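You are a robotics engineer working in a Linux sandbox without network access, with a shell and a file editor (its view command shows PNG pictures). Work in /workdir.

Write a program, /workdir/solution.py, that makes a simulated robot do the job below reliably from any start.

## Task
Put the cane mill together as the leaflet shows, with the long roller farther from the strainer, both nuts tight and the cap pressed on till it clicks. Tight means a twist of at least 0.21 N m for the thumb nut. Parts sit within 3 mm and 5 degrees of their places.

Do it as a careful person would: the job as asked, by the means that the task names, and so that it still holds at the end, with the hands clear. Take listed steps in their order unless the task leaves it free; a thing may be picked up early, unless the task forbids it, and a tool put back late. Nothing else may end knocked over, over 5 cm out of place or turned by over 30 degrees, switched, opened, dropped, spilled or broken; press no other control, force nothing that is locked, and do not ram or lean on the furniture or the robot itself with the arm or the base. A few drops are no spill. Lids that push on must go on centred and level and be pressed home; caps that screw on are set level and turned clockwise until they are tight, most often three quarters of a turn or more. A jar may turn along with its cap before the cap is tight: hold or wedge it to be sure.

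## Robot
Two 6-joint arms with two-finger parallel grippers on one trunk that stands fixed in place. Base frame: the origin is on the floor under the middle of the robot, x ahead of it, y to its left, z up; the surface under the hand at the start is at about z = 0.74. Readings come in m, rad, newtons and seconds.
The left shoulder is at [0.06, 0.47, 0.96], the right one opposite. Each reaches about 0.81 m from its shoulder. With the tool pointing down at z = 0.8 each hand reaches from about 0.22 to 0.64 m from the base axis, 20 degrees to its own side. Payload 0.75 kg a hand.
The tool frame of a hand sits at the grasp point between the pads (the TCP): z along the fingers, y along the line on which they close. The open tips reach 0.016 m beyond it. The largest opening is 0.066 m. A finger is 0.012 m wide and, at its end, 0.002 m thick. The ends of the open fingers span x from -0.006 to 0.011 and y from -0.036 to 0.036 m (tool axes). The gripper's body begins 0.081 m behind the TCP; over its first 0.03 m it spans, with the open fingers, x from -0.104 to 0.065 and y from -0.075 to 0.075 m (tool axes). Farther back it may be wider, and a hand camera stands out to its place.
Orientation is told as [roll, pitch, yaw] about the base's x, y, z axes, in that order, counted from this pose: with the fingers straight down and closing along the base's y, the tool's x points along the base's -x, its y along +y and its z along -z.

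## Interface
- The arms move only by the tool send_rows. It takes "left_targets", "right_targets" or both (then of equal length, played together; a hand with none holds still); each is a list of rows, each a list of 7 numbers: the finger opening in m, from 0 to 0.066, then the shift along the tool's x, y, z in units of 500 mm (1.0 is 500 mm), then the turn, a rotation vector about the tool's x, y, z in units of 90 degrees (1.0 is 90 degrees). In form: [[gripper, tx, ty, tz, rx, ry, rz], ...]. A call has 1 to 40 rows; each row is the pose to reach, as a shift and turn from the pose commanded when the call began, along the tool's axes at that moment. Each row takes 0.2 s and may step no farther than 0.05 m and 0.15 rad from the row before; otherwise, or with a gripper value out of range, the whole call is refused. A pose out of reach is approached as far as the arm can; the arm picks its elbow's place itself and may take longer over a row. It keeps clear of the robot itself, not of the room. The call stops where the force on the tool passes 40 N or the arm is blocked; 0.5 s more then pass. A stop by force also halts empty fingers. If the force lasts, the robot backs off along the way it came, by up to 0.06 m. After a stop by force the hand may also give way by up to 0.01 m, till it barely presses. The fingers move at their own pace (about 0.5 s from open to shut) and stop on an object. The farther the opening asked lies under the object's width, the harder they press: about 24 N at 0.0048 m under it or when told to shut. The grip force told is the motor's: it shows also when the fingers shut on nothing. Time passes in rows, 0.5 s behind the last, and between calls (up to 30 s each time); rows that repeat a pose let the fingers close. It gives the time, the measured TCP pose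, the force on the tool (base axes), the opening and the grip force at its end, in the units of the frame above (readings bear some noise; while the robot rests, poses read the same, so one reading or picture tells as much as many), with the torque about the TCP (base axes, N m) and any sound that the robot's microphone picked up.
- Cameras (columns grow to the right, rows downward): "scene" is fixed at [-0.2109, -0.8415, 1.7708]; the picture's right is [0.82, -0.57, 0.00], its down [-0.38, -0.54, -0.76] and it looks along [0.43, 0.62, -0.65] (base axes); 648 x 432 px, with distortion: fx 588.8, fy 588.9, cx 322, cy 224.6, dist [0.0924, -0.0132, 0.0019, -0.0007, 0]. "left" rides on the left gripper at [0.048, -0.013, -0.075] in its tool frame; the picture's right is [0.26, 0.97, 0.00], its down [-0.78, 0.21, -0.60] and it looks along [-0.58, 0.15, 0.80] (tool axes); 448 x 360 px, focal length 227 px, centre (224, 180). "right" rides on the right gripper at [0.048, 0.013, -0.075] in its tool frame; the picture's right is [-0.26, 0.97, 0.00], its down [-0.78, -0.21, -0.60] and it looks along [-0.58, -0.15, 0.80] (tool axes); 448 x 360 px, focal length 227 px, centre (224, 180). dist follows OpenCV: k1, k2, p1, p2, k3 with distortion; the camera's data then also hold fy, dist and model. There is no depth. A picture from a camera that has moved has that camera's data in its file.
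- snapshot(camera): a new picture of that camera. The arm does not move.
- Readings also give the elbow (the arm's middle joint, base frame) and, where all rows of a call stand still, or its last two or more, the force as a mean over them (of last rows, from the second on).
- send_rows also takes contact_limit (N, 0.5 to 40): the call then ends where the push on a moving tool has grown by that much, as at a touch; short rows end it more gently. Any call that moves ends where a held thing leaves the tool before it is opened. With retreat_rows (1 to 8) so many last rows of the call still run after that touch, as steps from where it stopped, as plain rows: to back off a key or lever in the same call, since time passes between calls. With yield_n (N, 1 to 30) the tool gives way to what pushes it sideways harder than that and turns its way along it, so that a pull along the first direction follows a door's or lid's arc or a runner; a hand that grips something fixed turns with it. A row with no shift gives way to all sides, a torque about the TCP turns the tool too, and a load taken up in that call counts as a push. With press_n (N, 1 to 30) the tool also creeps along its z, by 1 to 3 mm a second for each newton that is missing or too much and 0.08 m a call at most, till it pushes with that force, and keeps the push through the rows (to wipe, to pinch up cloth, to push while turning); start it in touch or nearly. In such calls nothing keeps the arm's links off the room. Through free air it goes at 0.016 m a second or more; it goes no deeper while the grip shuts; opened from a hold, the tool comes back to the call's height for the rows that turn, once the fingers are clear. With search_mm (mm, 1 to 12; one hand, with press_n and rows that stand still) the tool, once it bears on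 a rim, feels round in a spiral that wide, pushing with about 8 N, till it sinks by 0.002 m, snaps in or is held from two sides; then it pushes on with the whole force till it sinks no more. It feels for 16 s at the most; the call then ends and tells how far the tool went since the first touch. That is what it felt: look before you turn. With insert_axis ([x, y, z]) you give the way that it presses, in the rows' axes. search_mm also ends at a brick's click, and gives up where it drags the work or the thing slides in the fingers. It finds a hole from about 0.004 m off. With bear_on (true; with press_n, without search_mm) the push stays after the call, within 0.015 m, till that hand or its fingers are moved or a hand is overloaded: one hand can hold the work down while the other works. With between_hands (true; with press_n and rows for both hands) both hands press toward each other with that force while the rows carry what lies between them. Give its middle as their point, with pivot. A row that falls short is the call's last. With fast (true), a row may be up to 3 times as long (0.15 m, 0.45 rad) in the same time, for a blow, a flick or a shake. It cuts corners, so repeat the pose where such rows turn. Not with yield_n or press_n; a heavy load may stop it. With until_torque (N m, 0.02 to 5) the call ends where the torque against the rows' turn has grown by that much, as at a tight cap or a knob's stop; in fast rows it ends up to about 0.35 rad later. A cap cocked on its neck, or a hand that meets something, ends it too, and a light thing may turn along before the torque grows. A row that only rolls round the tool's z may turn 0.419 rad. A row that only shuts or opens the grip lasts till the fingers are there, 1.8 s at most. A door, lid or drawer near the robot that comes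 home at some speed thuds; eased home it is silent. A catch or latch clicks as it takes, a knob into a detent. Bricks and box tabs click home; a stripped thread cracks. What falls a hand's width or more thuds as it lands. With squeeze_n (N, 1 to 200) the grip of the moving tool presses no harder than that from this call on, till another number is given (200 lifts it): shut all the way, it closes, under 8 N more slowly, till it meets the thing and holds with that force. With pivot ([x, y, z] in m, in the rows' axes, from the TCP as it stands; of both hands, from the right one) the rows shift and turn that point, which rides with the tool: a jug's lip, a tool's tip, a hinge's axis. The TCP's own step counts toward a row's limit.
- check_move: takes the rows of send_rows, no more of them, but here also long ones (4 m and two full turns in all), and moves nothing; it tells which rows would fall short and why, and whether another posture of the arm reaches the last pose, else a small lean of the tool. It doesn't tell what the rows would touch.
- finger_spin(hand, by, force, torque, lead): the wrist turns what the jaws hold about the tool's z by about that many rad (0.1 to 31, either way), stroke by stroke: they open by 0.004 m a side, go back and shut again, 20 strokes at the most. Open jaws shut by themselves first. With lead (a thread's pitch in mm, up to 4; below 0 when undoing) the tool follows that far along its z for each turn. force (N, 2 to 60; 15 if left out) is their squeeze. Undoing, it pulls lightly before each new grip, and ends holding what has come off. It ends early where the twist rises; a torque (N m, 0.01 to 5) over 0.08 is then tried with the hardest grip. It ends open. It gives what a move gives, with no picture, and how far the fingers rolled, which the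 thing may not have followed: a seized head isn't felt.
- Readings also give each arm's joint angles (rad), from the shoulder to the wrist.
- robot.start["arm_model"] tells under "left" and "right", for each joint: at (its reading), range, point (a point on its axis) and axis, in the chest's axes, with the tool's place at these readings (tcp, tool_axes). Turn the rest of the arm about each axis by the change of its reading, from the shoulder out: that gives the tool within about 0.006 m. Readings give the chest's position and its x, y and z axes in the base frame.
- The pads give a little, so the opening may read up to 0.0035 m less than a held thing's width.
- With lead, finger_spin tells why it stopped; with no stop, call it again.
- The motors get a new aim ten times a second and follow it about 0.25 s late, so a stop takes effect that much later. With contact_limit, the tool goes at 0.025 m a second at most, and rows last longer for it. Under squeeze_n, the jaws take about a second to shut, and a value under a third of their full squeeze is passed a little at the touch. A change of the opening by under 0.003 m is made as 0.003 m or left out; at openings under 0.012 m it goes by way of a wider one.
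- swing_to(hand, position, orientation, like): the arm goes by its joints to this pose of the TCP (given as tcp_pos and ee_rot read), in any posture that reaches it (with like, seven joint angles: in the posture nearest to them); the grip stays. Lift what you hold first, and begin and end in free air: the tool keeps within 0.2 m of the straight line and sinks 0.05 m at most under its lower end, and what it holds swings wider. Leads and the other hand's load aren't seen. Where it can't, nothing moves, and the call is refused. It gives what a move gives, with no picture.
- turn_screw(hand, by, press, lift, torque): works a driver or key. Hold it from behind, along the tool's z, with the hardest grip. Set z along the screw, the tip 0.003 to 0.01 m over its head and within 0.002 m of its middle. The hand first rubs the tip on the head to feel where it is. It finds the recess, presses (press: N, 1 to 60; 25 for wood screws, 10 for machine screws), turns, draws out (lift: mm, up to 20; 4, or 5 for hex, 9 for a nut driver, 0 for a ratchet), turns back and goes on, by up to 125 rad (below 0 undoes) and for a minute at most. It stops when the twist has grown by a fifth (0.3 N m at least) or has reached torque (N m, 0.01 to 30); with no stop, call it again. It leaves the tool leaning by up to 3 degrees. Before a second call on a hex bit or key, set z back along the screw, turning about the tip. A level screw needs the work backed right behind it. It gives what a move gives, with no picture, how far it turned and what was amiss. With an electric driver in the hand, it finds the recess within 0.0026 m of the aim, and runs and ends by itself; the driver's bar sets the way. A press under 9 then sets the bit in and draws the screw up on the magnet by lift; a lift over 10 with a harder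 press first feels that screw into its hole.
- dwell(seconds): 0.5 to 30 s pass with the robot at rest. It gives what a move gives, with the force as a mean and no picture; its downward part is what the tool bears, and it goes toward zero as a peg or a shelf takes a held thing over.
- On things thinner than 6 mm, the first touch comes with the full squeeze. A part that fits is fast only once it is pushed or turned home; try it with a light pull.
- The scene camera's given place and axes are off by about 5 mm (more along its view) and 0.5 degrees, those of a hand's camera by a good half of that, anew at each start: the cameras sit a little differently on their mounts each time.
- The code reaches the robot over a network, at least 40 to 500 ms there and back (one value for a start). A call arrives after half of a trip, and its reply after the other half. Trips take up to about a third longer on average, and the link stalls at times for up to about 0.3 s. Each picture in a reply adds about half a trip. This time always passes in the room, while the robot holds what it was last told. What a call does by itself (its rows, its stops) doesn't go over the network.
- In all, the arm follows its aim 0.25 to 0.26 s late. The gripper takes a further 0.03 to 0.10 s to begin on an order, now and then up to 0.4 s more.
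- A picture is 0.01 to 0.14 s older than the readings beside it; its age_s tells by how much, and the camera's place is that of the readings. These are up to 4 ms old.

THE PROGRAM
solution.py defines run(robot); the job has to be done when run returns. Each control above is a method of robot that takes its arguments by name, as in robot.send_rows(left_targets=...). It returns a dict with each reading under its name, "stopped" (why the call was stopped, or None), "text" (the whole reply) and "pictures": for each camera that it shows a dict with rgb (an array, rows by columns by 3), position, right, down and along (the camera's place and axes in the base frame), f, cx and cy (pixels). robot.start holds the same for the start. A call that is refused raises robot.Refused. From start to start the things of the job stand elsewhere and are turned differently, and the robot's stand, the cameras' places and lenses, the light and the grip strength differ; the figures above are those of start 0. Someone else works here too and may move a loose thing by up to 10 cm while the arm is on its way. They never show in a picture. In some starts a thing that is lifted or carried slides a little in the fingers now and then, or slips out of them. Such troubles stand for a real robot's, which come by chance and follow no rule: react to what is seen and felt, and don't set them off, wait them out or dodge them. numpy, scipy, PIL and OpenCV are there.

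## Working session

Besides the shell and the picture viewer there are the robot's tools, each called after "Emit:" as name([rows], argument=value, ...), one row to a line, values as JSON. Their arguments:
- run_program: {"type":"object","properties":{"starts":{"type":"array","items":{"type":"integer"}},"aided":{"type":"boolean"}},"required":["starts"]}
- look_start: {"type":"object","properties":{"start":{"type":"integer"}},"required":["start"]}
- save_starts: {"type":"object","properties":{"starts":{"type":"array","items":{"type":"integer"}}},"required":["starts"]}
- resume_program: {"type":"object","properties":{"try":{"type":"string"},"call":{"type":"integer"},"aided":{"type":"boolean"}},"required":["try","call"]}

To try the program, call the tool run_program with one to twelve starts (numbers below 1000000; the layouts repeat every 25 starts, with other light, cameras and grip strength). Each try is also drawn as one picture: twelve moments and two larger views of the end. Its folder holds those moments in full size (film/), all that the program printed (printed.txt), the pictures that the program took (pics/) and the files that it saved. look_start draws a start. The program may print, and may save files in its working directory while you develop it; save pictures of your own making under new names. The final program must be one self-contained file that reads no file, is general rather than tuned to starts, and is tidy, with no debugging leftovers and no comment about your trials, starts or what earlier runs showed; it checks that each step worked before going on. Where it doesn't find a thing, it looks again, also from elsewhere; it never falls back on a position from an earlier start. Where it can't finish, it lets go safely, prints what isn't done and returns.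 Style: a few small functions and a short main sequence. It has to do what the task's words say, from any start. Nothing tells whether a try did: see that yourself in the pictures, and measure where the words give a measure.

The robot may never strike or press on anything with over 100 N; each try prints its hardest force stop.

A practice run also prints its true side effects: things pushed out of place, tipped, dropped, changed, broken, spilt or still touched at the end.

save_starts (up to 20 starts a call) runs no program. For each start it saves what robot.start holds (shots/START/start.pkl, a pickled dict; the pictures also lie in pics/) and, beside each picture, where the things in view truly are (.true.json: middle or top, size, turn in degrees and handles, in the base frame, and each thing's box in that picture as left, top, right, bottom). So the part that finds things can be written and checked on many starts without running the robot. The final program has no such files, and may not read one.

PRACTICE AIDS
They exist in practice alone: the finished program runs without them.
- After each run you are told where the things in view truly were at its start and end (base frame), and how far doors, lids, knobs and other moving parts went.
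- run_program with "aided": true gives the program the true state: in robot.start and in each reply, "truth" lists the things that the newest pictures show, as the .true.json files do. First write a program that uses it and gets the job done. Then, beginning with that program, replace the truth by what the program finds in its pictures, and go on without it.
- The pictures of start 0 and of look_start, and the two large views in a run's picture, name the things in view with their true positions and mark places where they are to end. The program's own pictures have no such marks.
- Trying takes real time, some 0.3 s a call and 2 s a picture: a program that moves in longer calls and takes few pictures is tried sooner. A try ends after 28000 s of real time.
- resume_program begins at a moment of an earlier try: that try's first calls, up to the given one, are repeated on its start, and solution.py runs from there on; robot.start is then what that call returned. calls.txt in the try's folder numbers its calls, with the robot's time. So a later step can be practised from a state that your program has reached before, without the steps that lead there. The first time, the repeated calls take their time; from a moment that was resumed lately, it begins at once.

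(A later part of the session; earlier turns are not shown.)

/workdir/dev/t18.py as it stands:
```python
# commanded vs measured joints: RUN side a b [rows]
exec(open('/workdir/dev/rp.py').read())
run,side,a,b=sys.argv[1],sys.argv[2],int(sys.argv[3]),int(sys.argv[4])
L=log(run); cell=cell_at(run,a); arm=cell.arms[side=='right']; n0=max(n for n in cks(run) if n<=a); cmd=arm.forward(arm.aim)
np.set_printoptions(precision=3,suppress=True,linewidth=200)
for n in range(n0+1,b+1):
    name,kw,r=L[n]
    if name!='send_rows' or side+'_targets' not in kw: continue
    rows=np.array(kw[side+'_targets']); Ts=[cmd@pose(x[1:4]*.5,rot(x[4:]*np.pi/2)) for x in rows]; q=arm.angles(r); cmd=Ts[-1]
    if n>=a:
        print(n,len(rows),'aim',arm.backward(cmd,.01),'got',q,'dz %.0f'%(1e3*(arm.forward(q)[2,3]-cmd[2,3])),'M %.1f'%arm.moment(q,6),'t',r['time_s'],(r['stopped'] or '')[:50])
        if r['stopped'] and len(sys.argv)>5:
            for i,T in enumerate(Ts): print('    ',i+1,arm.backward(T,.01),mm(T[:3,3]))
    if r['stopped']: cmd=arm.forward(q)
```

Emit:
run_program(starts=[150,153,168,171,151,157,158,160,162,164,165,167], aided=true)

```text
start 150: the program ran to its end; ended at 2052 s after 781 calls; force stops 0; side effects: none; picture: runs/045_start150/film.png
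truly, at the start (base frame, m): bronze bush middle [0.279, 0.368, 0.75], turned 166.0 degrees; bronze bush middle [0.26, 0.181, 0.75], turned 149.0 degrees; bronze bush middle [0.309, 0.099, 0.75], turned -133.0 degrees; bronze bush middle [0.314, -0.17, 0.75], turned 37.0 degrees; juice strainer middle [0.602, 0.102, 0.76], turned 83.0 degrees; feed guide middle [0.264, -0.047, 0.78], turned -53.0 degrees; long roller middle [0.364, 0.448, 0.818], turned 58.0 degrees; mill gear middle [0.473, -0.22, 0.751], turned 153.0 degrees; short roller middle [0.476, 0.466, 0.804], turned -76.0 degrees; mill gear middle [0.312, -0.312, 0.751], turned -151.0 degrees; mill bridge middle [0.447, 0.295, 0.745], turned -90.0 degrees; mill crank middle [0.483, -0.418, 0.769], turned -38.0 degrees; thumb nut middle [0.35, 0.249, 0.748], turned -100.0 degrees; thumb nut middle [0.598, -0.006, 0.748], turned -81.0 degrees; shaft cap middle [0.482, -0.304, 0.748], turned 124.0 degrees; cane mill base middle [0.452, 0.0, 0.82], turned -90.0 degrees
truly, at the end (base frame, m): bronze bush middle [0.47, 0.027, 0.885], turned -62.0 degrees; feed guide middle [0.421, 0.0, 0.824], turned -90.0 degrees; long roller middle [0.47, 0.027, 0.868], turned 105.0 degrees; mill gear middle [0.47, 0.027, 0.907], turned 105.0 degrees; short roller middle [0.47, -0.027, 0.854], turned 118.0 degrees; mill bridge middle [0.469, 0.0, 0.881], turned 90.0 degrees; mill crank middle [0.419, 0.012, 0.945], turned -165.0 degrees; thumb nut middle [0.47, 0.092, 0.895], turned 104.0 degrees; shaft cap middle [0.47, 0.027, 0.944], turned 3.0 degrees; roller holder middle [0.53, 0.275, 0.752], turned -90.0 degrees
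ALL DONE
calls 781 real s 2821 cpu 97

start 153: the program ran to its end; ended at 2581 s after 915 calls; force stops 0; side effects: none; picture: runs/045_start153/film.png
truly, at the start (base frame, m): bronze bush middle [0.309, -0.106, 0.75], turned -4.0 degrees; bronze bush middle [0.313, 0.203, 0.75], turned 179.0 degrees; bronze bush middle [0.454, -0.206, 0.75], turned 18.0 degrees; bronze bush middle [0.366, -0.332, 0.75], turned 105.0 degrees; juice strainer middle [0.632, -0.038, 0.76], turned -81.0 degrees; feed guide middle [0.334, 0.021, 0.78], turned 117.0 degrees; long roller middle [0.688, 0.222, 0.818], turned -78.0 degrees; mill gear middle [0.636, -0.383, 0.751], turned 107.0 degrees; short roller middle [0.405, 0.386, 0.804], turned 83.0 degrees; mill gear middle [0.331, -0.202, 0.751], turned 69.0 degrees; mill bridge middle [0.393, 0.193, 0.745], turned -95.0 degrees; mill crank middle [0.53, -0.297, 0.769], turned 90.0 degrees; thumb nut middle [0.3, 0.346, 0.748], turned -176.0 degrees; thumb nut middle [0.314, -0.297, 0.748], turned -171.0 degrees; shaft cap middle [0.584, -0.481, 0.748], turned -50.0 degrees; cane mill base middle [0.502, -0.05, 0.82], turned -90.0 degrees
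truly, at the end (base frame, m): juice strainer middle [0.475, -0.122, 0.792], turned 170.0 degrees; feed guide middle [0.471, -0.051, 0.824], turned -90.0 degrees; mill gear middle [0.52, -0.077, 0.907], turned 87.0 degrees; short roller middle [0.52, -0.077, 0.854], turned 175.0 degrees; mill bridge middle [0.52, -0.05, 0.881], turned -90.0 degrees; mill crank middle [0.331, -0.03, 0.75], turned -6.0 degrees; thumb nut middle [0.52, -0.142, 0.895], turned 28.0 degrees; shaft cap middle [0.584, -0.481, 0.748], turned -50.0 degrees
nut: the fingers missed the nut
crank: the crank is not in its seat
crank: no crank is within reach
crank: no crank is within reach
crank: no crank is within reach
crank: no crank is within reach
crank: no crank is within reach
FAILED 13 crank
calls 915 real s 3684 cpu 167

start 168: the program ran to its end; ended at 1142 s after 403 calls; force stops 5, the hardest at 40 N; side effects: cm drive is still touched; picture: runs/045_start168/film.png
truly, at the start (base frame, m): bronze bush middle [0.335, 0.042, 0.75], turned -138.0 degrees; bronze bush middle [0.29, 0.152, 0.75], turned 3.0 degrees; bronze bush middle [0.333, -0.249, 0.75], turned -143.0 degrees; bronze bush middle [0.266, -0.143, 0.75], turned 54.0 degrees; juice strainer middle [0.614, -0.025, 0.76], turned -110.0 degrees; feed guide middle [0.586, -0.179, 0.78], turned 55.0 degrees; long roller middle [0.535, 0.393, 0.764], turned 6.0 degrees; mill gear middle [0.547, -0.334, 0.751], turned 91.0 degrees; short roller middle [0.593, 0.035, 0.764], turned -172.0 degrees; mill gear middle [0.422, -0.314, 0.751], turned -162.0 degrees; mill bridge middle [0.398, 0.277, 0.745], turned -78.0 degrees; mill crank middle [0.35, -0.473, 0.769], turned 122.0 degrees; thumb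 nut middle [0.271, -0.021, 0.748], turned 49.0 degrees; thumb nut middle [0.329, -0.124, 0.748], turned -108.0 degrees; shaft cap middle [0.46, -0.518, 0.748], turned 55.0 degrees; cane mill base middle [0.452, -0.1, 0.82], turned -90.0 degrees
truly, at the end (base frame, m): bronze bush middle [0.47, -0.074, 0.797], turned -147.0 degrees; bronze bush middle [0.29, 0.152, 0.75], turned 3.0 degrees; juice strainer middle [0.423, -0.173, 0.792], turned 141.0 degrees; feed guide middle [0.586, -0.179, 0.78], turned 55.0 degrees; long roller middle [0.483, 0.068, 1.032], turned 56.0 degrees; mill gear middle [0.547, -0.334, 0.751], turned 91.0 degrees; short roller middle [0.469, -0.129, 0.854], turned 120.0 degrees; mill gear middle [0.422, -0.314, 0.751], turned -162.0 degrees; mill bridge middle [0.398, 0.277, 0.745], turned -78.0 degrees; mill crank middle [0.35, -0.473, 0.769], turned 122.0 degrees; thumb nut middle [0.271, -0.021, 0.748], turned 49.0 degrees; shaft cap middle [0.46, -0.518, 0.748], turned 55.0 degrees; cane mill base middle [0.452, -0.1, 0.82], turned -90.0 degrees; roller holder middle [0.579, 0.205, 0.752], turned -83.0 degrees
bush: the bush is not where it was
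long roller: the long roller cannot be set in as it is held
long roller: the long roller is not where it was
long roller: the long roller is held the wrong way up
long roller: stopped in row 9 (left hand): the force on the tool passed its limit at 40 N (the readings are from after the stop); the commanded pose is now the measured one
long roller: stopped in row 9 (left hand): the arm was blocked; the commanded pose is now the measured one
long roller: stopped in row 8 (left hand): the force on the tool passed its limit at 40 N (the readings are from after the stop); the commanded pose is now the measured one
FAILED 4 long roller
withdrawing: stopped in row 9 (left hand): the force on the tool passed its limit at 40 N (the readings are from after the stop); the commanded pose is now the measured one
withdrawing: stopped in row 9 (left hand): the force on the tool passed its limit at 40 N (the readings are from after the stop); the commanded pose is now the measured one
withdrawing: stopped in row 9 (left hand): the force on the tool passed its limit at 40 N (the readings are from after the stop); the commanded pose is now the measured one
calls 403 real s 1217 cpu 231

start 171: the program ran to its end; ended at 4049 s after 1418 calls; force stops 0; side effects: cm crank on the floor; picture: runs/045_start171/film.png
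truly, at the start (base frame, m): bronze bush middle [0.482, 0.169, 0.75], turned 113.0 degrees; bronze bush middle [0.319, 0.222, 0.75], turned 69.0 degrees; bronze bush middle [0.33, -0.452, 0.75], turned -26.0 degrees; bronze bush middle [0.322, -0.119, 0.75], turned 73.0 degrees; juice strainer middle [0.364, -0.013, 0.76], turned 124.0 degrees; feed guide middle [0.367, 0.143, 0.78], turned 66.0 degrees; long roller middle [0.511, 0.283, 0.764], turned -109.0 degrees; mill gear middle [0.444, -0.348, 0.751], turned 6.0 degrees; short roller middle [0.399, 0.251, 0.804], turned 104.0 degrees; mill gear middle [0.345, -0.35, 0.751], turned -53.0 degrees; mill bridge middle [0.57, 0.403, 0.745], turned -130.0 degrees; mill crank middle [0.592, -0.246, 0.769], turned -171.0 degrees; thumb nut middle [0.391, 0.351, 0.748], turned 163.0 degrees; thumb nut middle [0.517, -0.339, 0.748], turned 169.0 degrees; shaft cap middle [0.453, -0.242, 0.748], turned 62.0 degrees; cane mill base middle [0.502, -0.05, 0.82], turned -90.0 degrees
truly, at the end (base frame, m): juice strainer middle [0.474, -0.12, 0.792], turned 169.0 degrees; feed guide middle [0.47, -0.05, 0.824], turned -90.0 degrees; long roller middle [0.52, -0.022, 0.868], turned 160.0 degrees; mill gear middle [0.52, -0.022, 0.907], turned -110.0 degrees; short roller middle [0.52, -0.076, 0.854], turned 34.0 degrees; mill gear middle [0.52, -0.076, 0.907], turned -147.0 degrees; mill bridge middle [0.52, -0.049, 0.881], turned -90.0 degrees; thumb nut middle [0.519, 0.043, 0.895], turned -145.0 degrees; shaft cap middle [0.453, -0.242, 0.748], turned 62.0 degrees
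long roller: the long roller cannot be set in as it is held
nut: the nut is not where it was
crank: the crank is not in its seat
crank: the crank is nowhere to be seen
crank: the crank is nowhere to be seen
crank: the crank is nowhere to be seen
crank: the crank is nowhere to be seen
crank: the crank is nowhere to be seen
FAILED 13 crank
calls 1418 real s 4852 cpu 356

start 151: the program ran to its end; ended at 2158 s after 707 calls; force stops 0; side effects: none; picture: runs/045_start151/film.png
truly, at the start (base frame, m): bronze bush middle [0.405, -0.154, 0.75], turned -21.0 degrees; bronze bush middle [0.348, 0.16, 0.75], turned -15.0 degrees; bronze bush middle [0.349, -0.108, 0.75], turned -161.0 degrees; bronze bush middle [0.349, -0.165, 0.75], turned -8.0 degrees; juice strainer middle [0.337, -0.023, 0.76], turned -158.0 degrees; feed guide middle [0.355, 0.055, 0.78], turned 176.0 degrees; long roller middle [0.412, 0.306, 0.818], turned -33.0 degrees; mill gear middle [0.662, -0.142, 0.751], turned 153.0 degrees; short roller middle [0.634, 0.138, 0.804], turned -169.0 degrees; mill gear middle [0.659, -0.27, 0.751], turned 125.0 degrees; mill bridge middle [0.421, 0.437, 0.745], turned 162.0 degrees; mill crank middle [0.331, -0.307, 0.769], turned -68.0 degrees; thumb nut middle [0.408, 0.224, 0.748], turned 14.0 degrees; thumb nut middle [0.581, -0.351, 0.748], turned -102.0 degrees; shaft cap middle [0.525, -0.296, 0.748], turned 61.0 degrees; cane mill base middle [0.502, 0.0, 0.82], turned -90.0 degrees
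truly, at the end (base frame, m): bronze bush middle [0.52, -0.027, 0.886], turned 53.0 degrees; bronze bush middle [0.52, 0.027, 0.885], turned -131.0 degrees; juice strainer middle [0.474, -0.072, 0.792], turned 172.0 degrees; feed guide middle [0.471, 0.0, 0.824], turned -90.0 degrees; long roller middle [0.52, 0.027, 0.868], turned 64.0 degrees; mill gear middle [0.662, -0.142, 0.751], turned 153.0 degrees; short roller middle [0.52, -0.028, 0.854], turned -116.0 degrees; mill gear middle [0.659, -0.27, 0.751], turned 125.0 degrees; mill bridge middle [0.52, 0.0, 0.881], turned -90.0 degrees; mill crank middle [0.331, -0.307, 0.769], turned -68.0 degrees; thumb nut middle [0.52, 0.092, 0.895], turned 73.0 degrees; thumb nut middle [0.719, -0.061, 0.755], turned -179.0 degrees; shaft cap middle [0.525, -0.296, 0.748], turned 61.0 degrees
bridge: stopped in row 3 (left hand): the held thing left the tool; the commanded pose is now the measured one
nut: the fingers missed the nut
nut: the fingers missed the nut
nut: the nut is not in its seat
nut: no nut is within reach
nut: no nut is within reach
nut: no nut is within reach
FAILED 10 nut
calls 707 real s 2529 cpu 138

start 157: the program ran to its end; ended at 2288 s after 912 calls; force stops 0; side effects: none; picture: runs/045_start157/film.png
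truly, at the start (base frame, m): bronze bush middle [0.301, 0.194, 0.75], turned 173.0 degrees; bronze bush middle [0.307, 0.342, 0.75], turned 157.0 degrees; bronze bush middle [0.277, -0.068, 0.75], turned 99.0 degrees; bronze bush middle [0.277, -0.371, 0.75], turned -152.0 degrees; juice strainer middle [0.293, -0.233, 0.76], turned 74.0 degrees; feed guide middle [0.288, -0.163, 0.78], turned -4.0 degrees; long roller middle [0.698, 0.253, 0.818], turned 2.0 degrees; mill gear middle [0.447, -0.253, 0.751], turned 80.0 degrees; short roller middle [0.426, 0.169, 0.804], turned -165.0 degrees; mill gear middle [0.621, -0.384, 0.751], turned 88.0 degrees; mill bridge middle [0.498, 0.42, 0.745], turned 35.0 degrees; mill crank middle [0.339, -0.433, 0.769], turned 179.0 degrees; thumb nut middle [0.358, 0.237, 0.748], turned -139.0 degrees; thumb nut middle [0.614, -0.133, 0.748], turned 156.0 degrees; shaft cap middle [0.497, -0.348, 0.748], turned -99.0 degrees; cane mill base middle [0.452, -0.05, 0.82], turned -90.0 degrees
truly, at the end (base frame, m): bronze bush middle [0.469, -0.024, 0.885], turned -51.0 degrees; bronze bush middle [0.469, -0.077, 0.885], turned -137.0 degrees; juice strainer middle [0.425, -0.122, 0.792], turned 79.0 degrees; feed guide middle [0.42, -0.05, 0.824], turned -90.0 degrees; long roller middle [0.469, -0.024, 0.868], turned 13.0 degrees; mill gear middle [0.469, -0.078, 0.907], turned -179.0 degrees; short roller middle [0.469, -0.078, 0.854], turned -88.0 degrees; mill gear middle [0.469, -0.023, 0.907], turned 103.0 degrees; mill bridge middle [0.469, -0.05, 0.881], turned 90.0 degrees; mill crank middle [0.521, -0.011, 0.945], turned 13.0 degrees; thumb nut middle [0.47, 0.042, 0.895], turned -18.0 degrees; shaft cap middle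 [0.469, -0.024, 0.944], turned 144.0 degrees
nut: the fingers missed the nut
gear: stopped in row 6 (right hand): the held thing left the tool; the commanded pose is now the measured one
ALL DONE
calls 912 real s 3267 cpu 125

start 158: the program ran to its end; ended at 1974 s after 777 calls; force stops 0; side effects: none; picture: runs/045_start158/film.png
truly, at the start (base frame, m): bronze bush middle [0.539, 0.136, 0.75], turned 56.0 degrees; bronze bush middle [0.652, 0.266, 0.75], turned -165.0 degrees; bronze bush middle [0.369, -0.074, 0.75], turned -7.0 degrees; bronze bush middle [0.367, -0.138, 0.75], turned 176.0 degrees; juice strainer middle [0.209, 0.054, 0.76], turned 114.0 degrees; feed guide middle [0.306, 0.502, 0.78], turned -28.0 degrees; long roller middle [0.562, 0.213, 0.818], turned 30.0 degrees; mill gear middle [0.371, -0.263, 0.751], turned 121.0 degrees; short roller middle [0.283, 0.399, 0.804], turned 162.0 degrees; mill gear middle [0.494, -0.295, 0.751], turned -170.0 degrees; mill bridge middle [0.514, 0.546, 0.745], turned 178.0 degrees; mill crank middle [0.251, -0.226, 0.769], turned 79.0 degrees; thumb nut middle [0.396, 0.277, 0.748], turned 77.0 degrees; thumb nut middle [0.477, -0.196, 0.748], turned -71.0 degrees; shaft cap middle [0.433, -0.074, 0.748], turned -168.0 degrees; cane mill base middle [0.402, 0.1, 0.82], turned -90.0 degrees
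truly, at the end (base frame, m): juice strainer middle [0.373, 0.027, 0.792], turned -125.0 degrees; feed guide middle [0.37, 0.1, 0.824], turned -90.0 degrees; long roller middle [0.419, 0.126, 0.868], turned -107.0 degrees; mill gear middle [0.419, 0.126, 0.907], turned -106.0 degrees; short roller middle [0.42, 0.073, 0.854], turned -177.0 degrees; mill gear middle [0.42, 0.072, 0.907], turned 3.0 degrees; mill bridge middle [0.42, 0.1, 0.881], turned 90.0 degrees; mill crank middle [0.434, 0.177, 0.945], turned 73.0 degrees; thumb nut middle [0.42, 0.192, 0.895], turned -169.0 degrees; thumb nut middle [0.419, 0.008, 0.895], turned 39.0 degrees; shaft cap middle [0.419, 0.126, 0.944], turned 148.0 degrees; roller holder middle [0.48, 0.375, 0.752], turned -90.0 degrees
ALL DONE
calls 777 real s 3023 cpu 88

start 160: the program ran to its end; ended at 2354 s after 856 calls; force stops 0; side effects: none; picture: runs/045_start160/film.png
truly, at the start (base frame, m): bronze bush middle [0.312, 0.246, 0.75], turned 20.0 degrees; bronze bush middle [0.395, 0.506, 0.75], turned -145.0 degrees; bronze bush middle [0.575, -0.236, 0.75], turned 63.0 degrees; bronze bush middle [0.355, -0.265, 0.75], turned -57.0 degrees; juice strainer middle [0.339, -0.197, 0.76], turned -43.0 degrees; feed guide middle [0.298, 0.424, 0.78], turned 161.0 degrees; long roller middle [0.277, 0.139, 0.818], turned 66.0 degrees; mill gear middle [0.571, -0.141, 0.751], turned 42.0 degrees; short roller middle [0.456, 0.367, 0.804], turned 48.0 degrees; mill gear middle [0.547, -0.324, 0.751], turned 17.0 degrees; mill bridge middle [0.413, 0.319, 0.745], turned -82.0 degrees; mill crank middle [0.416, -0.202, 0.769], turned -82.0 degrees; thumb nut middle [0.304, 0.339, 0.748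], turned -175.0 degrees; thumb nut middle [0.465, -0.305, 0.748], turned -70.0 degrees; shaft cap middle [0.583, -0.058, 0.748], turned -54.0 degrees; cane mill base middle [0.452, 0.05, 0.82], turned -90.0 degrees
truly, at the end (base frame, m): bronze bush middle [0.47, 0.076, 0.886], turned 36.0 degrees; juice strainer middle [0.424, -0.021, 0.792], turned 60.0 degrees; feed guide middle [0.421, 0.05, 0.824], turned -90.0 degrees; long roller middle [0.47, 0.077, 0.868], turned 29.0 degrees; mill gear middle [0.47, 0.022, 0.907], turned 106.0 degrees; short roller middle [0.471, 0.023, 0.854], turned 105.0 degrees; mill gear middle [0.47, 0.077, 0.907], turned 118.0 degrees; mill bridge middle [0.47, 0.05, 0.881], turned -90.0 degrees; mill crank middle [0.423, 0.05, 0.945], turned -151.0 degrees; thumb nut middle [0.47, 0.142, 0.895], turned -177.0 degrees; thumb nut middle [0.47, -0.042, 0.895], turned -160.0 degrees; shaft cap middle [0.47, 0.077, 0.944], turned -59.0 degrees; roller holder middle [0.53, 0.325, 0.752], turned -90.0 degrees
ALL DONE
calls 856 real s 3775 cpu 86

start 162: the program ran to its end; ended at 2356 s after 869 calls; force stops 0; side effects: none; picture: runs/045_start162/film.png
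truly, at the start (base frame, m): bronze bush middle [0.282, 0.433, 0.75], turned -29.0 degrees; bronze bush middle [0.278, 0.107, 0.75], turned -126.0 degrees; bronze bush middle [0.289, 0.3, 0.75], turned 165.0 degrees; bronze bush middle [0.283, -0.185, 0.75], turned -18.0 degrees; juice strainer middle [0.247, 0.006, 0.76], turned -114.0 degrees; feed guide middle [0.636, 0.052, 0.78], turned -47.0 degrees; long roller middle [0.672, 0.144, 0.818], turned 131.0 degrees; mill gear middle [0.38, -0.173, 0.751], turned -106.0 degrees; short roller middle [0.356, 0.21, 0.775], turned 92.0 degrees; mill gear middle [0.271, -0.308, 0.751], turned -30.0 degrees; mill bridge middle [0.365, 0.275, 0.745], turned -90.0 degrees; mill crank middle [0.526, -0.091, 0.769], turned 87.0 degrees; thumb nut middle [0.284, 0.363, 0.748], turned -42.0 degrees; thumb nut middle [0.394, -0.292, 0.748], turned -3.0 degrees; shaft cap middle [0.235, -0.077, 0.748], turned 155.0 degrees; cane mill base middle [0.402, 0.0, 0.82], turned -90.0 degrees
truly, at the end (base frame, m): juice strainer middle [0.374, -0.071, 0.792], turned 29.0 degrees; feed guide middle [0.371, 0.0, 0.824], turned -89.0 degrees; long roller middle [0.42, 0.027, 0.868], turned 47.0 degrees; mill gear middle [0.42, -0.027, 0.907], turned -63.0 degrees; short roller middle [0.421, -0.028, 0.854], turned -64.0 degrees; mill gear middle [0.42, 0.027, 0.907], turned -132.0 degrees; mill bridge middle [0.42, -0.001, 0.881], turned -90.0 degrees; mill crank middle [0.456, 0.066, 0.945], turned 47.0 degrees; thumb nut middle [0.42, 0.092, 0.895], turned -65.0 degrees; thumb nut middle [0.42, -0.092, 0.895], turned 22.0 degrees; shaft cap middle [0.42, 0.027, 0.944], turned -95.0 degrees; roller holder middle [0.488,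 0.279, 0.752], turned -92.0 degrees
short roller: the short roller is not in its seat
bush: the bush is not where it was
nut: the nut is not tight yet
ALL DONE
calls 869 real s 3353 cpu 179

start 164: the program ran to its end; ended at 2627 s after 971 calls; force stops 0; side effects: none; picture: runs/045_start164/film.png
truly, at the start (base frame, m): bronze bush middle [0.324, 0.243, 0.75], turned -165.0 degrees; bronze bush middle [0.345, 0.421, 0.75], turned -160.0 degrees; bronze bush middle [0.342, -0.189, 0.75], turned -154.0 degrees; bronze bush middle [0.379, -0.43, 0.75], turned -45.0 degrees; juice strainer middle [0.328, -0.1, 0.76], turned -62.0 degrees; feed guide middle [0.368, -0.015, 0.78], turned 54.0 degrees; long roller middle [0.335, 0.334, 0.818], turned 67.0 degrees; mill gear middle [0.379, -0.278, 0.751], turned -87.0 degrees; short roller middle [0.482, 0.248, 0.804], turned 25.0 degrees; mill gear middle [0.505, -0.376, 0.751], turned 118.0 degrees; mill bridge middle [0.384, 0.165, 0.745], turned 5.0 degrees; mill crank middle [0.509, -0.228, 0.769], turned -7.0 degrees; thumb nut middle [0.462, 0.468, 0.748], turned 8.0 degrees; thumb nut middle [0.503, -0.166, 0.748], turned 108.0 degrees; shaft cap middle [0.335, -0.364, 0.748], turned -69.0 degrees; roller holder middle [0.58, 0.275, 0.752], turned -90.0 degrees
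truly, at the end (base frame, m): bronze bush middle [0.519, 0.028, 0.886], turned -86.0 degrees; juice strainer middle [0.474, -0.073, 0.792], turned -45.0 degrees; feed guide middle [0.47, 0.0, 0.824], turned -89.0 degrees; long roller middle [0.519, 0.028, 0.868], turned 163.0 degrees; mill gear middle [0.519, 0.028, 0.907], turned 164.0 degrees; short roller middle [0.52, -0.027, 0.854], turned 89.0 degrees; mill gear middle [0.519, -0.027, 0.907], turned -90.0 degrees; mill bridge middle [0.519, 0.001, 0.881], turned -90.0 degrees; mill crank middle [0.502, -0.023, 0.947], turned -108.0 degrees; thumb nut middle [0.519, 0.092, 0.895], turned -166.0 degrees; thumb nut middle [0.52, -0.092, 0.895], turned 111.0 degrees; shaft cap middle [0.519, 0.028, 0.944], turned -173.0 degrees
crank: the crank does not go in
crank: stopped in row 8 (right hand): the held thing left the tool; the commanded pose is now the measured one
ALL DONE
calls 971 real s 3783 cpu 100

start 165: the program ran to its end; ended at 2406 s after 963 calls; force stops 0; side effects: none; picture: runs/045_start165/film.png
truly, at the start (base frame, m): bronze bush middle [0.621, 0.198, 0.75], turned 164.0 degrees; bronze bush middle [0.287, 0.09, 0.75], turned 8.0 degrees; bronze bush middle [0.332, 0.158, 0.75], turned 45.0 degrees; bronze bush middle [0.628, -0.252, 0.75], turned -49.0 degrees; juice strainer middle [0.315, -0.113, 0.76], turned 51.0 degrees; feed guide middle [0.295, 0.033, 0.78], turned 11.0 degrees; long roller middle [0.339, 0.268, 0.818], turned 135.0 degrees; mill gear middle [0.497, -0.223, 0.751], turned -39.0 degrees; short roller middle [0.602, 0.034, 0.804], turned 77.0 degrees; mill gear middle [0.589, -0.433, 0.751], turned 85.0 degrees; mill bridge middle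 [0.441, 0.221, 0.745], turned -95.0 degrees; mill crank middle [0.415, -0.362, 0.769], turned 114.0 degrees; thumb nut middle [0.267, 0.327, 0.748], turned 68.0 degrees; thumb nut middle [0.291, -0.318, 0.748], turned -58.0 degrees; shaft cap middle [0.316, -0.401, 0.748], turned 161.0 degrees; cane mill base middle [0.452, -0.05, 0.82], turned -90.0 degrees
truly, at the end (base frame, m): bronze bush middle [0.47, -0.077, 0.886], turned -53.0 degrees; juice strainer middle [0.425, -0.121, 0.792], turned 28.0 degrees; feed guide middle [0.421, -0.05, 0.824], turned -90.0 degrees; long roller middle [0.47, -0.022, 0.868], turned -133.0 degrees; short roller middle [0.47, -0.077, 0.854], turned 120.0 degrees; mill gear middle [0.47, -0.077, 0.907], turned 120.0 degrees; mill bridge middle [0.47, -0.05, 0.881], turned -90.0 degrees; mill crank middle [0.433, -0.062, 0.945], turned -133.0 degrees; thumb nut middle [0.47, -0.142, 0.895], turned -68.0 degrees
strainer: the strainer is not where it was
bush: stopped in row 7 (left hand): the held thing left the tool; the commanded pose is now the measured one
ALL DONE
calls 963 real s 3421 cpu 122

start 167: the program ran to its end; ended at 1948 s after 756 calls; force stops 0; side effects: none; picture: runs/045_start167/film.png
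truly, at the start (base frame, m): bronze bush middle [0.278, -0.099, 0.75], turned -36.0 degrees; bronze bush middle [0.223, 0.165, 0.75], turned 46.0 degrees; bronze bush middle [0.446, -0.156, 0.75], turned 173.0 degrees; bronze bush middle [0.247, -0.204, 0.75], turned 28.0 degrees; juice strainer middle [0.301, 0.163, 0.76], turned -13.0 degrees; feed guide middle [0.264, 0.074, 0.78], turned 177.0 degrees; long roller middle [0.538, -0.028, 0.818], turned 69.0 degrees; mill gear middle [0.561, -0.251, 0.751], turned 33.0 degrees; short roller middle [0.287, 0.252, 0.804], turned 143.0 degrees; mill gear middle [0.422, -0.392, 0.751], turned -39.0 degrees; mill bridge middle [0.374, 0.248, 0.745], turned -85.0 degrees; mill crank middle [0.373, -0.224, 0.769], turned 163.0 degrees; thumb nut middle [0.35, 0.402, 0.748], turned 24.0 degrees; thumb nut middle [0.578, -0.103, 0.748], turned -120.0 degrees; shaft cap middle [0.251, -0.334, 0.748], turned -105.0 degrees; cane mill base middle [0.402, 0.0, 0.82], turned -90.0 degrees
truly, at the end (base frame, m): bronze bush middle [0.419, 0.026, 0.885], turned 114.0 degrees; bronze bush middle [0.419, -0.027, 0.886], turned 175.0 degrees; feed guide middle [0.371, -0.001, 0.824], turned -90.0 degrees; long roller middle [0.419, 0.027, 0.868], turned -21.0 degrees; mill gear middle [0.419, -0.028, 0.907], turned 65.0 degrees; short roller middle [0.419, -0.028, 0.854], turned -115.0 degrees; mill gear middle [0.419, 0.026, 0.907], turned -110.0 degrees; mill bridge middle [0.419, -0.001, 0.881], turned -90.0 degrees; mill crank middle [0.399, -0.022, 0.947], turned -111.0 degrees; thumb nut middle [0.42, 0.092, 0.895], turned -66.0 degrees; thumb nut middle [0.42, -0.092, 0.895], turned -112.0 degrees; shaft cap middle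 [0.419, 0.027, 0.944], turned -177.0 degrees; roller holder middle [0.48, 0.275, 0.752], turned -90.0 degrees
bush: the bush is not where it was
ALL DONE
calls 756 real s 2708 cpu 99
```

```bash
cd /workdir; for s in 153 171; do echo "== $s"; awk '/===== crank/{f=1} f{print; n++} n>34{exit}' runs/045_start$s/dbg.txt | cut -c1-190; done
```

```text
== 153
773 ===== crank right seat score 1.21 w 16.6 from [ 530.5 -342.3  740.1] tilts [20, 20] t 2122.0
773  travel risk 0.8 40 5
777  see [0.4 0.7 1.3 1.1 0.2 4.6] f 0.83
779  see [ 0.2  0.4 -0.3  0.8 -9.2 -7.6] f 0.67
780  grasp err [0.4 0.3 0.6 1.8 3.  8.5]
780   TRUTH [0.53, -0.297, 0.769] 90.0 0 [0.74, 0.798]
781  lift moment 8.1
783  hand [ -0.5   2.1  -0.2   1.6  -0.7 -19.9] f 0.79 w 16.7
783  slid 1.4
783  goal merit 1.07
783  travel risk 1.3 36 3
786   turn long roller [   0.     0.     0.    -0.6   -7.5 -785.4] f 0.00 0 yaw -24
786   TRUTH [0.52, -0.023, 0.868] -70.0 0 [0.79, 0.945]
786  mill [-0.4 -0.7 -0.4] f 0.64 ERR [ -3.1  -3.2  51.8   7.5 -16.4   8.6]
788   turn long roller [   0.     0.     0.    -2.    -8.8 -785.3] f 0.00 0 yaw -24
788   TRUTH [0.52, -0.023, 0.868] -70.0 0 [0.79, 0.945]
788  mill [-0.5 -0.8 -0.4] f 0.63 ERR [  0.2  -2.1  34.6   5.5 -14.2   2.7]
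789  centre [[0.2, 0.5, 30.8]] [ 7.7 -9.7  9.7]
789   TRUTH [0.472, -0.04, 0.977] -159.0 1 [0.948, 1.006]
791  sink 24.5 [[0.4, 0.8, 24.6], [0.8, -1.3, 21.0]] [-3.5 -1.8 -7.9]
795  centre [[1.0, -1.4, 20.1], [0.4, 1.8, 18.1], [-0.9, -0.2, 18.1]] [-10.4  -8.5 -18.3]
795   TRUTH [0.47, -0.039, 0.965] -161.0 1 [0.935, 0.995]
796  sink 14.0 [[0.1, 0.7, 10.3]] [-1.  -1.1 -2.9]
797   wide 0.42 -> 0.82
797  hand [  -2.    -0.4   -7.5  -10.2 -155.9   18.2] f 0.82 w 16.7
799   turn long roller [   0.     0.     0.    -1.2   -3.9 -785.4] f 0.00 0 yaw -24
799   TRUTH [0.52, -0.023, 0.868] -70.0 0 [0.79, 0.945]
799  mill [-0.4 -0.7 -0.5] f 0.64 ERR [ 1.1  3.2 25.8  2.1 -8.4 -9.7]
802  centre [[-0.1, -1.6, 18.1], [4.0, 5.0, 37.7], [3.0, 3.0, 18.8]] [ -7.  -14.9 -15.7]
802   TRUTH [0.469, -0.039, 0.962] -160.0 15 [0.917, 1.007]
805  sink 14.0 [[1.2, 2.1, 16.0], [2.2, 2.2, 15.0], [1.4, 2.6, 14.3]] [-11.4   0.8 -28.5]
807   wide 0.41 -> 0.67
807  hand [  9.8  -0.4  15.6  -6.5 377.3  -9.3] f 0.67 w 16.3
807   turn long roller [   0.     0.     0.     1.    -6.  -785.4] f 0.00 0 yaw -24
807   TRUTH [0.52, -0.023, 0.868] -70.0 0 [0.79, 0.945]
== 171
879 ===== crank right seat score 1.10 w 16.6 from [ 640.1 -237.7  739. ] tilts [20, 20] t 2398.2
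879  travel risk 2.5 19 8
882  see [ 0.6  0.2 -0.4 -0.5  0.3  0. ] f 0.78
884  see [-1.2 -0.3  1.  -8.4 -1.1  0.8] f 0.71
885  grasp err [0.9 1.3 0.6 5.6 4.4 8.2]
885   TRUTH [0.592, -0.246, 0.769] -171.0 0 [0.74, 0.798]
886  lift moment 8.3
888  hand [ -0.3   1.5   0.2   2.9 -11.7 -14.6] f 0.78 w 16.6
888  slid 1.2
888  goal merit 0.95
888  travel risk 4.3 20 3
891   turn long roller [   0.     0.     0.    -0.7   -5.2 -785.4] f 0.00 0 yaw 25
891   TRUTH [0.52, -0.022, 0.868] 161.0 0 [0.79, 0.945]
891  mill [-0.8 -1.5  1.9] f 0.51 ERR [-4.4 -2.4 46.1  9.2 -4.4  7.3]
893   turn long roller [   0.     0.     0.    -1.2   -7.2 -785.4] f 0.00 0 yaw 25
893   TRUTH [0.52, -0.022, 0.868] 161.0 0 [0.79, 0.945]
893  mill [-1.  -2.1  2.4] f 0.50 ERR [ -0.2  -0.7  38.1  14.9 -12.2  -1.7]
894  centre [[-0.5, 0.3, 30.8]] [11.2 -4.7 -2.4]
894   TRUTH [0.501, -0.074, 0.981] -110.0 1 [0.952, 1.011]
895  sink 24.5 [[-0.3, -0.5, 21.9]] [-1.2  1.6  2. ]
898  centre [[0.3, 0.0, 21.5], [0.6, 0.2, 19.2]] [ 1.7 -1.7  0.2]
898   TRUTH [0.502, -0.073, 0.971] -110.0 1 [0.94, 1.001]
899  sink 14.0 [[-0.3, 1.1, 10.2]] [ 2.5  5.2 -1.9]
900  hand [ -1.9  -0.4  -0.9   3.  -24.4   6.3] f 0.62 w 16.6
902  sink 5.5 [[-0.2, 1.9, 7.4], [-0.3, 1.3, 1.1]] [9.5 2.6 3.6]
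903 HEARD ['heard: thud']
904 HEARD ['heard: thud, thud']
904 #ck 13 real 3619
904  stand over right 0.65 tilt 28
904  travel risk 0.4 7 1
907  placed [ -0.    0.3   1.6  49.9 -14.7  10.9] f 0.56 0.24
907   TRUTH [0.432, 0.018, 0.029] 178.0 0 [0.0, 0.058]
907 SETBACK the crank is not in its seat
922  recheck mill [ 0.5  1.2 -1.2  0.1 -0.8 -1.2] f 0.48 4368
922  found crank False f 0.40 [ 555.2 -183.5  783.7] 0
```

```bash
cd /workdir; python dev/t18.py 045_start153 right 789 806 | cut -c1-150; for d in runs/04[2-5]_*; do awk -v r=$(basename $d) '/=====/{f=0} /===== crank.* seat/{f=1; printf "\n%s:", r} f&&/ sink /{printf " s%s:", $3; n=split($0,a,"\\], \\["); printf "%d", n} f&&/ hand /{s=$0; gsub(/[\[\]]/," ",s); split(s,b," "); if (b[7]>20||b[7]<-20||b[6]>20||b[6]<-20) printf " P%d/%d(f%s)", b[6],b[7],b[10]} f&&/SETBACK/{printf " !%s", substr($0,index($0,"SETBACK")+8,26)} f&&/ lean /{printf " L"}' $d/dbg.txt; done; echo
```

```text
789 5 aim [ 0.856  0.693  0.845 -0.166  1.287  0.517] got [ 0.856  0.705  0.848 -0.165  1.29   0.511] dz -8 M 11.9 t 2162.3 
790 6 aim [ 0.855  0.706  0.846 -0.165  1.287  0.531] got [ 0.857  0.715  0.849 -0.168  1.287  0.522] dz -6 M 12.0 t 2164.3 
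791 35 aim [ 0.855  0.706  0.846 -0.165  1.287  0.531] got [ 0.856  0.719  0.851 -0.172  1.29   0.53 ] dz -9 M 12.0 t 2171.9 
793 4 aim [ 0.855  0.706  0.855 -0.165  1.278  0.531] got [ 0.856  0.723  0.847 -0.171  1.293  0.529] dz -8 M 12.0 t 2173.6 
794 4 aim [ 0.855  0.706  0.858 -0.159  1.274  0.519] got [ 0.856  0.723  0.853 -0.162  1.279  0.517] dz -9 M 12.0 t 2175.1 
795 4 aim [ 0.867  0.706  0.858 -0.185  1.287  0.556] got [ 0.865  0.722  0.856 -0.187  1.287  0.55 ] dz -9 M 12.0 t 2176.6 
796 6 aim [ 0.855  0.705  0.878 -0.163  1.257  0.529] got [ 0.858  0.723  0.879 -0.17   1.257  0.53 ] dz -11 M 12.0 t 2178.4 
798 16 aim [ 0.829  0.992  0.266 -0.087  1.711  0.441] got [ 0.832  0.983  0.313 -0.09   1.686  0.444] dz -9 M 12.6 t 2182.9 
800 7 aim [ 0.824  0.978  0.317 -0.079  1.704  0.433] got [ 0.826  1.009  0.282 -0.086  1.721  0.431] dz -8 M 12.6 t 2185.2 
801 8 aim [ 0.835  0.935  0.304 -0.096  1.673  0.46 ] got [ 0.833  1.012  0.223 -0.096  1.719  0.447] dz -22 M 12.6 t 2187.5 
802 18 aim [ 0.835  0.963  0.311 -0.098  1.678  0.453] got [ 0.834  0.997  0.311 -0.101  1.678  0.449] dz -21 M 12.6 t 2191.7 
803 8 aim [ 0.835  0.984  0.316 -0.092  1.681  0.468] got [ 0.834  1.004  0.303 -0.095  1.69   0.463] dz -8 M 12.6 t 2194.2 
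804 35 aim [ 0.835  0.984  0.316 -0.092  1.681  0.468] got [ 0.834  1.037  0.241 -0.099  1.721  0.461] dz -9 M 12.7 t 2201.8 
805 35 aim [ 0.835  0.984  0.316 -0.092  1.681  0.468] got [ 0.834  1.043  0.23  -0.095  1.728  0.46 ] dz -10 M 12.7 t 2209.5 
806 15 aim [ 0.816  0.929  0.307 -0.065  1.696  0.372] got [ 0.817  0.98   0.315 -0.069  1.69   0.373] dz -33 M 12.5 t 2213.2 

042_start100: !stopped in row 6 (right ha !the crank is nowhere to be !the crank is nowhere to be !the crank is nowhere to be !the crank is nowhere to be !the crank is nowhere to be
042_start110: s24.5:1 s14.0:2 P-29/13(f0.63) s5.5:2 L
042_start112: s24.5:1 s14.0:1 s5.5:1 L
042_start121: s24.5:1 s14.0:2 P2/-58(f0.81) s10.3:1 s5.5:1 L
042_start122: P12/62(f0.64) !the crank cannot be set in
042_start122: s24.5:2 P0/36(f0.58) s14.0:1 s5.5:2 L
042_start123: P24/-11(f0.61) P6/20(f0.70) s24.5:1 s14.0:2 P-18/-95(f0.56) s14.0:2 P11/-119(f0.63) s14.0:2 P6/-24(f0.64) s5.5:3 L
043_start101: !injected drop
043_start101: s24.5:2 s14.0:2 P11/62(f0.59) s10.2:1 s5.5:3 L
043_start102: !injected drop
043_start102: P-20/16(f0.73) P1/49(f0.65) s24.5:1 s14.0:2 P1/-27(f0.60) s5.5:1 !the crank is not in its se !the crank is nowhere to be
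043_start102: !the crank is not where it 
043_start102: P7/-22(f0.72) s24.5:2 s14.0:2 s5.5:2 L
043_start104: !injected drop
043_start104: s24.5:1 s14.0:1 P18/-29(f0.73) s5.5:2 L
043_start106: !injected drop
043_start106: s24.5:2 s14.0:1 s5.5:1 L L
043_start109: !injected drop
043_start109: s24.5:2 s14.0:1 P10/79(f0.81) s5.5:1 L
043_start114: s24.5:1 s14.0:2 P3/-368(f0.84) P0/-26(f0.83) !the crank does not go in
043_start114: !injected drop
043_start114: P-23/-6(f0.83) s24.5:2 s14.0:1 s5.5:2 L
043_start116: !injected drop P0/0(fof) P0/0(fof) P0/0(fof) P0/0(fof) !no crank is within reach P0/0(fof) !no crank is within reach !no crank is within reach !no crank is within reach P0/0(fof) !no crank is within reach
043_start118: !injected drop
043_start118: s24.5:1 s14.0:3 P26/93(f0.71) s14.0:2 P0/0(fof) !the arm fell short
043_start118: P1/39(f0.72) P-17/-36(f0.58) s24.5:2 P21/133(f0.75) P22/0(f0.72) s24.5:2 P38/128(f0.71) s14.0:2 P14/340(f0.59) P8/39(f0.63) P0/0(fof) !the arm fell short P-7/607(f0.70) !a pose is out of reach !no crank is within reach !no crank is within reach
043_start119: P-11/-27(f0.65) s24.5:2 s14.0:2 s5.5:1 L L
043_start120: s24.5:1 s14.0:2 P-36/116(f0.67) s14.0:2 P19/102(f0.68) s5.5:1 L L L
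044_start127: s24.5:2 s14.0:3 s14.0:1 s5.5:1 L
044_start130: s24.5:1 s14.0:1 s5.5:1 L
044_start134: s24.5:1 s14.0:2 s5.5:1 L
044_start136: P20/-8(f0.83) s24.5:2 s14.0:2 s5.5:1 L
044_start138: s24.5:1 s14.0:1 s5.5:2 L
044_start141: s24.5:1 s14.0:2 s5.5:1 L
044_start144: s24.5:1 s14.0:2 P-32/-103(f0.64) s5.5:2 L
044_start149: s24.5:2 s14.0:1 s5.5:1 L L L L
045_start150: s24.5:1 s14.0:3 P4/-67(f0.82) s14.0:2 P-1/294(f0.78) L L
045_start153: s24.5:2 s14.0:1 P-10/-155(f0.82) s14.0:3 P-6/377(f0.67) s14.0:1 s5.5:1 !the crank is not in its se !no crank is within reach !no crank is within reach !no crank is within reach !no crank is within reach !no crank is within reach
045_start157: s24.5:1 s14.0:1 P0/-25(f0.73) s5.5:2 L
045_start158: s24.5:1 s14.0:1 s5.5:1 L
045_start160: s24.5:2 s14.0:1 s5.5:1 L
045_start162: P-15/-58(f0.53) s24.5:1 s14.0:2 P-11/153(f0.65) s14.0:2 s5.5:2 L
045_start164: s24.5:1 s14.0:1 P7/32(f0.64) s14.0:2 P19/64(f0.65) s14.0:1 P14/112(f0.67) P3/28(f0.68) s14.0:3 P-13/326(f0.70) !the crank does not go in P-3/-150(f0.71)
045_start164: !stopped in row 8 (right ha
045_start164: P-3/-26(f0.69) P0/33(f0.72) s24.5:2 s14.0:3 P-23/0(f0.69) s14.0:2 s5.5:1 L
045_start165: P-10/-23(f0.63) s24.5:2 s14.0:2 P-2/-106(f0.81) s14.0:1 P0/-28(f0.80) s10.4:1 s5.5:2 L
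045_start167: s24.5:1 s14.0:3 P2/-45(f0.55) s14.0:1 s5.5:1 L
045_start171: s24.5:1 s14.0:1 P3/-24(f0.62) s5.5:2 !the crank is not in its se !the crank is nowhere to be !the crank is nowhere to be !the crank is nowhere to be !the crank is nowhere to be !the crank is nowhere to be
```

```bash
cd /workdir; f() { grep -n "SETBACK the fingers missed\|SETBACK the nut is not" runs/$1/dbg.txt | head -3 | cut -d: -f1 | while read n; do echo "-- $1 line $n"; sed -n "$((n-$2)),${n}p" runs/$1/dbg.txt | cut -c1-150; done; }; f 045_start151 12; f 045_start153 10; f 045_start157 10; f 045_start162 8
```

```text
-- 045_start151 line 419
616  centre [[-1.1, -0.6, 14.4], [-0.1, -0.2, 15.5]] [ -6.2 -11.7 -39.8]
616   TRUTH [0.52, -0.093, 0.91] -95.0 1 [0.902, 0.919]
617  sink 11.0 [[0.0, 0.1, 10.1]] [ -2.5  -7.4 -61.4]
620 #ck 10 real 2265
620  stroke right 29 tilt 22
620  travel risk 0.6 16 3
623  placed [  0.    0.1   7.5  -5.4   4.2 -39.5] f 0.65 0.76
623   TRUTH [0.52, -0.092, 0.902] -95.0 0 [0.894, 0.91]
623   turn long roller [   0.     0.     0.     3.4   -1.1 -785.4] f 0.00 0 yaw 19
623   TRUTH [0.52, 0.027, 0.868] 64.0 0 [0.79, 0.945]
623   turn short roller [   0.     0.     0.     3.4   -1.1 -785.4] f 0.00 0 yaw 20
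623   TRUTH [0.52, -0.028, 0.854] -116.0 0 [0.79, 0.917]
632 SETBACK the fingers missed the nut
-- 045_start151 line 432
644  recheck mill [-0.   0.4 -2.3 -2.1 -4.   0.9] f 0.61 3112
644 #ck 10 real 2306
644  stroke right 29 tilt 22
644  travel risk 0.5 49 3
648  placed [ -0.    0.    7.7  -6.8   2.1 -40.6] f 0.64 0.75
648   TRUTH [0.52, -0.092, 0.902] -95.0 0 [0.894, 0.91]
648   turn long roller [   0.     0.     0.     3.4   -0.9 -785.4] f 0.00 0 yaw 19
648   TRUTH [0.52, 0.027, 0.868] 64.0 0 [0.79, 0.945]
648   turn short roller [   0.     0.     0.     3.4   -0.9 -785.4] f 0.00 0 yaw 20
648   TRUTH [0.52, -0.028, 0.854] -116.0 0 [0.79, 0.917]
654  turned 28 6.9 w 29.4 [2.4 1.7 5.8] 0.08
655 HEARD ['heard: thud']
657 SETBACK the fingers missed the nut
-- 045_start151 line 439
648   TRUTH [0.52, 0.027, 0.868] 64.0 0 [0.79, 0.945]
648   turn short roller [   0.     0.     0.     3.4   -0.9 -785.4] f 0.00 0 yaw 20
648   TRUTH [0.52, -0.028, 0.854] -116.0 0 [0.79, 0.917]
654  turned 28 6.9 w 29.4 [2.4 1.7 5.8] 0.08
655 HEARD ['heard: thud']
657 SETBACK the fingers missed the nut
669  recheck mill [-0.   0.3 -2.  -2.7 -3.2  1.6] f 0.59 3098
669 #ck 10 real 2384
669  stroke right 29 tilt 22
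669  travel risk 0.5 49 3
673  placed [   0.     0.2   -3.6  -15.9   35.  -218.3] f 0.65 0.21
673   TRUTH [0.52, 0.092, 0.895] 73.0 0 [0.887, 0.903]
673 SETBACK the nut is not in its seat
-- 045_start153 line 334
453  stroke left 25 tilt 38
455  travel risk 0.6 19 3
458  placed [  -0.2   -0.2    6.8    2.1   -3.6 -106.5] f 0.71 0.67
458   TRUTH [0.52, 0.042, 0.902] -95.0 0 [0.894, 0.91]
458   turn long roller [ 0.2  0.4 -1.1  1.5 -0.6 85.3] f 0.71 37 yaw 31
458   TRUTH [0.52, -0.023, 0.868] -68.0 0 [0.79, 0.945]
458   turn short roller [   0.     0.     0.    -4.8    1.5 -785.4] f 0.00 0 yaw 54
458   TRUTH [0.52, -0.077, 0.854] -172.0 0 [0.79, 0.917]
464 STOPPED stopped in row 18 (left hand): the torque grew by the amount asked; the commanded pose is now the measured one ['stopped in row 18 (left h
465  turned 24 7.3 w 41.8 [-0.1 -0.1 -1.5] 0.3
473 SETBACK the fingers missed the nut
-- 045_start157 line 330
434  stroke left 29 tilt 22
434  travel risk 0.8 7 5
437  placed [ -0.2   0.5   7.2   8.4  14.9 146.1] f 0.54 0.66
437   TRUTH [0.47, 0.042, 0.902] 21.0 0 [0.894, 0.91]
437   turn long roller [  -1.    -0.4   -0.8   -2.3   -0.5 -638.8] f 0.54 36 yaw -28
437   TRUTH [0.469, -0.024, 0.868] 18.0 0 [0.79, 0.945]
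437   turn short roller [   0.     0.     0.    -3.7   -0.5 -785.4] f 0.00 0 yaw 42
437   TRUTH [0.47, -0.078, 0.854] -94.0 0 [0.79, 0.917]
444  turned 28 6.9 w 28.9 [ 2.4  1.  -0.1] 0.11
449  turned 28 6.4 w 29.6 [ 2.3  1.3 -1.3] 0.09
457 SETBACK the fingers missed the nut
-- 045_start162 line 401
572  turned 1 -0.1 w 27.9 [-0.2  0.4  2.7] 0.35
573  turned 1 -0.1 w 28.1 [0.2 0.3 2.6] 0.47
576  placed [  0.7   0.7   4.5 -12.6  23.1 -22.1] f 0.65 0.51
576   TRUTH [0.42, 0.092, 0.895] -65.0 0 [0.887, 0.903]
576   turn long roller [ 0.3 -0.4  0.2 -2.5  2.3 64.4] f 0.70 67 yaw -124
576   TRUTH [0.42, 0.026, 0.868] 51.0 0 [0.79, 0.945]
576   turn short roller [  0.4  -0.   -0.4  -2.8   2.2 178.8] f 0.66 61 yaw 19
576   TRUTH [0.421, -0.028, 0.854] -73.0 0 [0.79, 0.917]
576 SETBACK the nut is not tight yet
```

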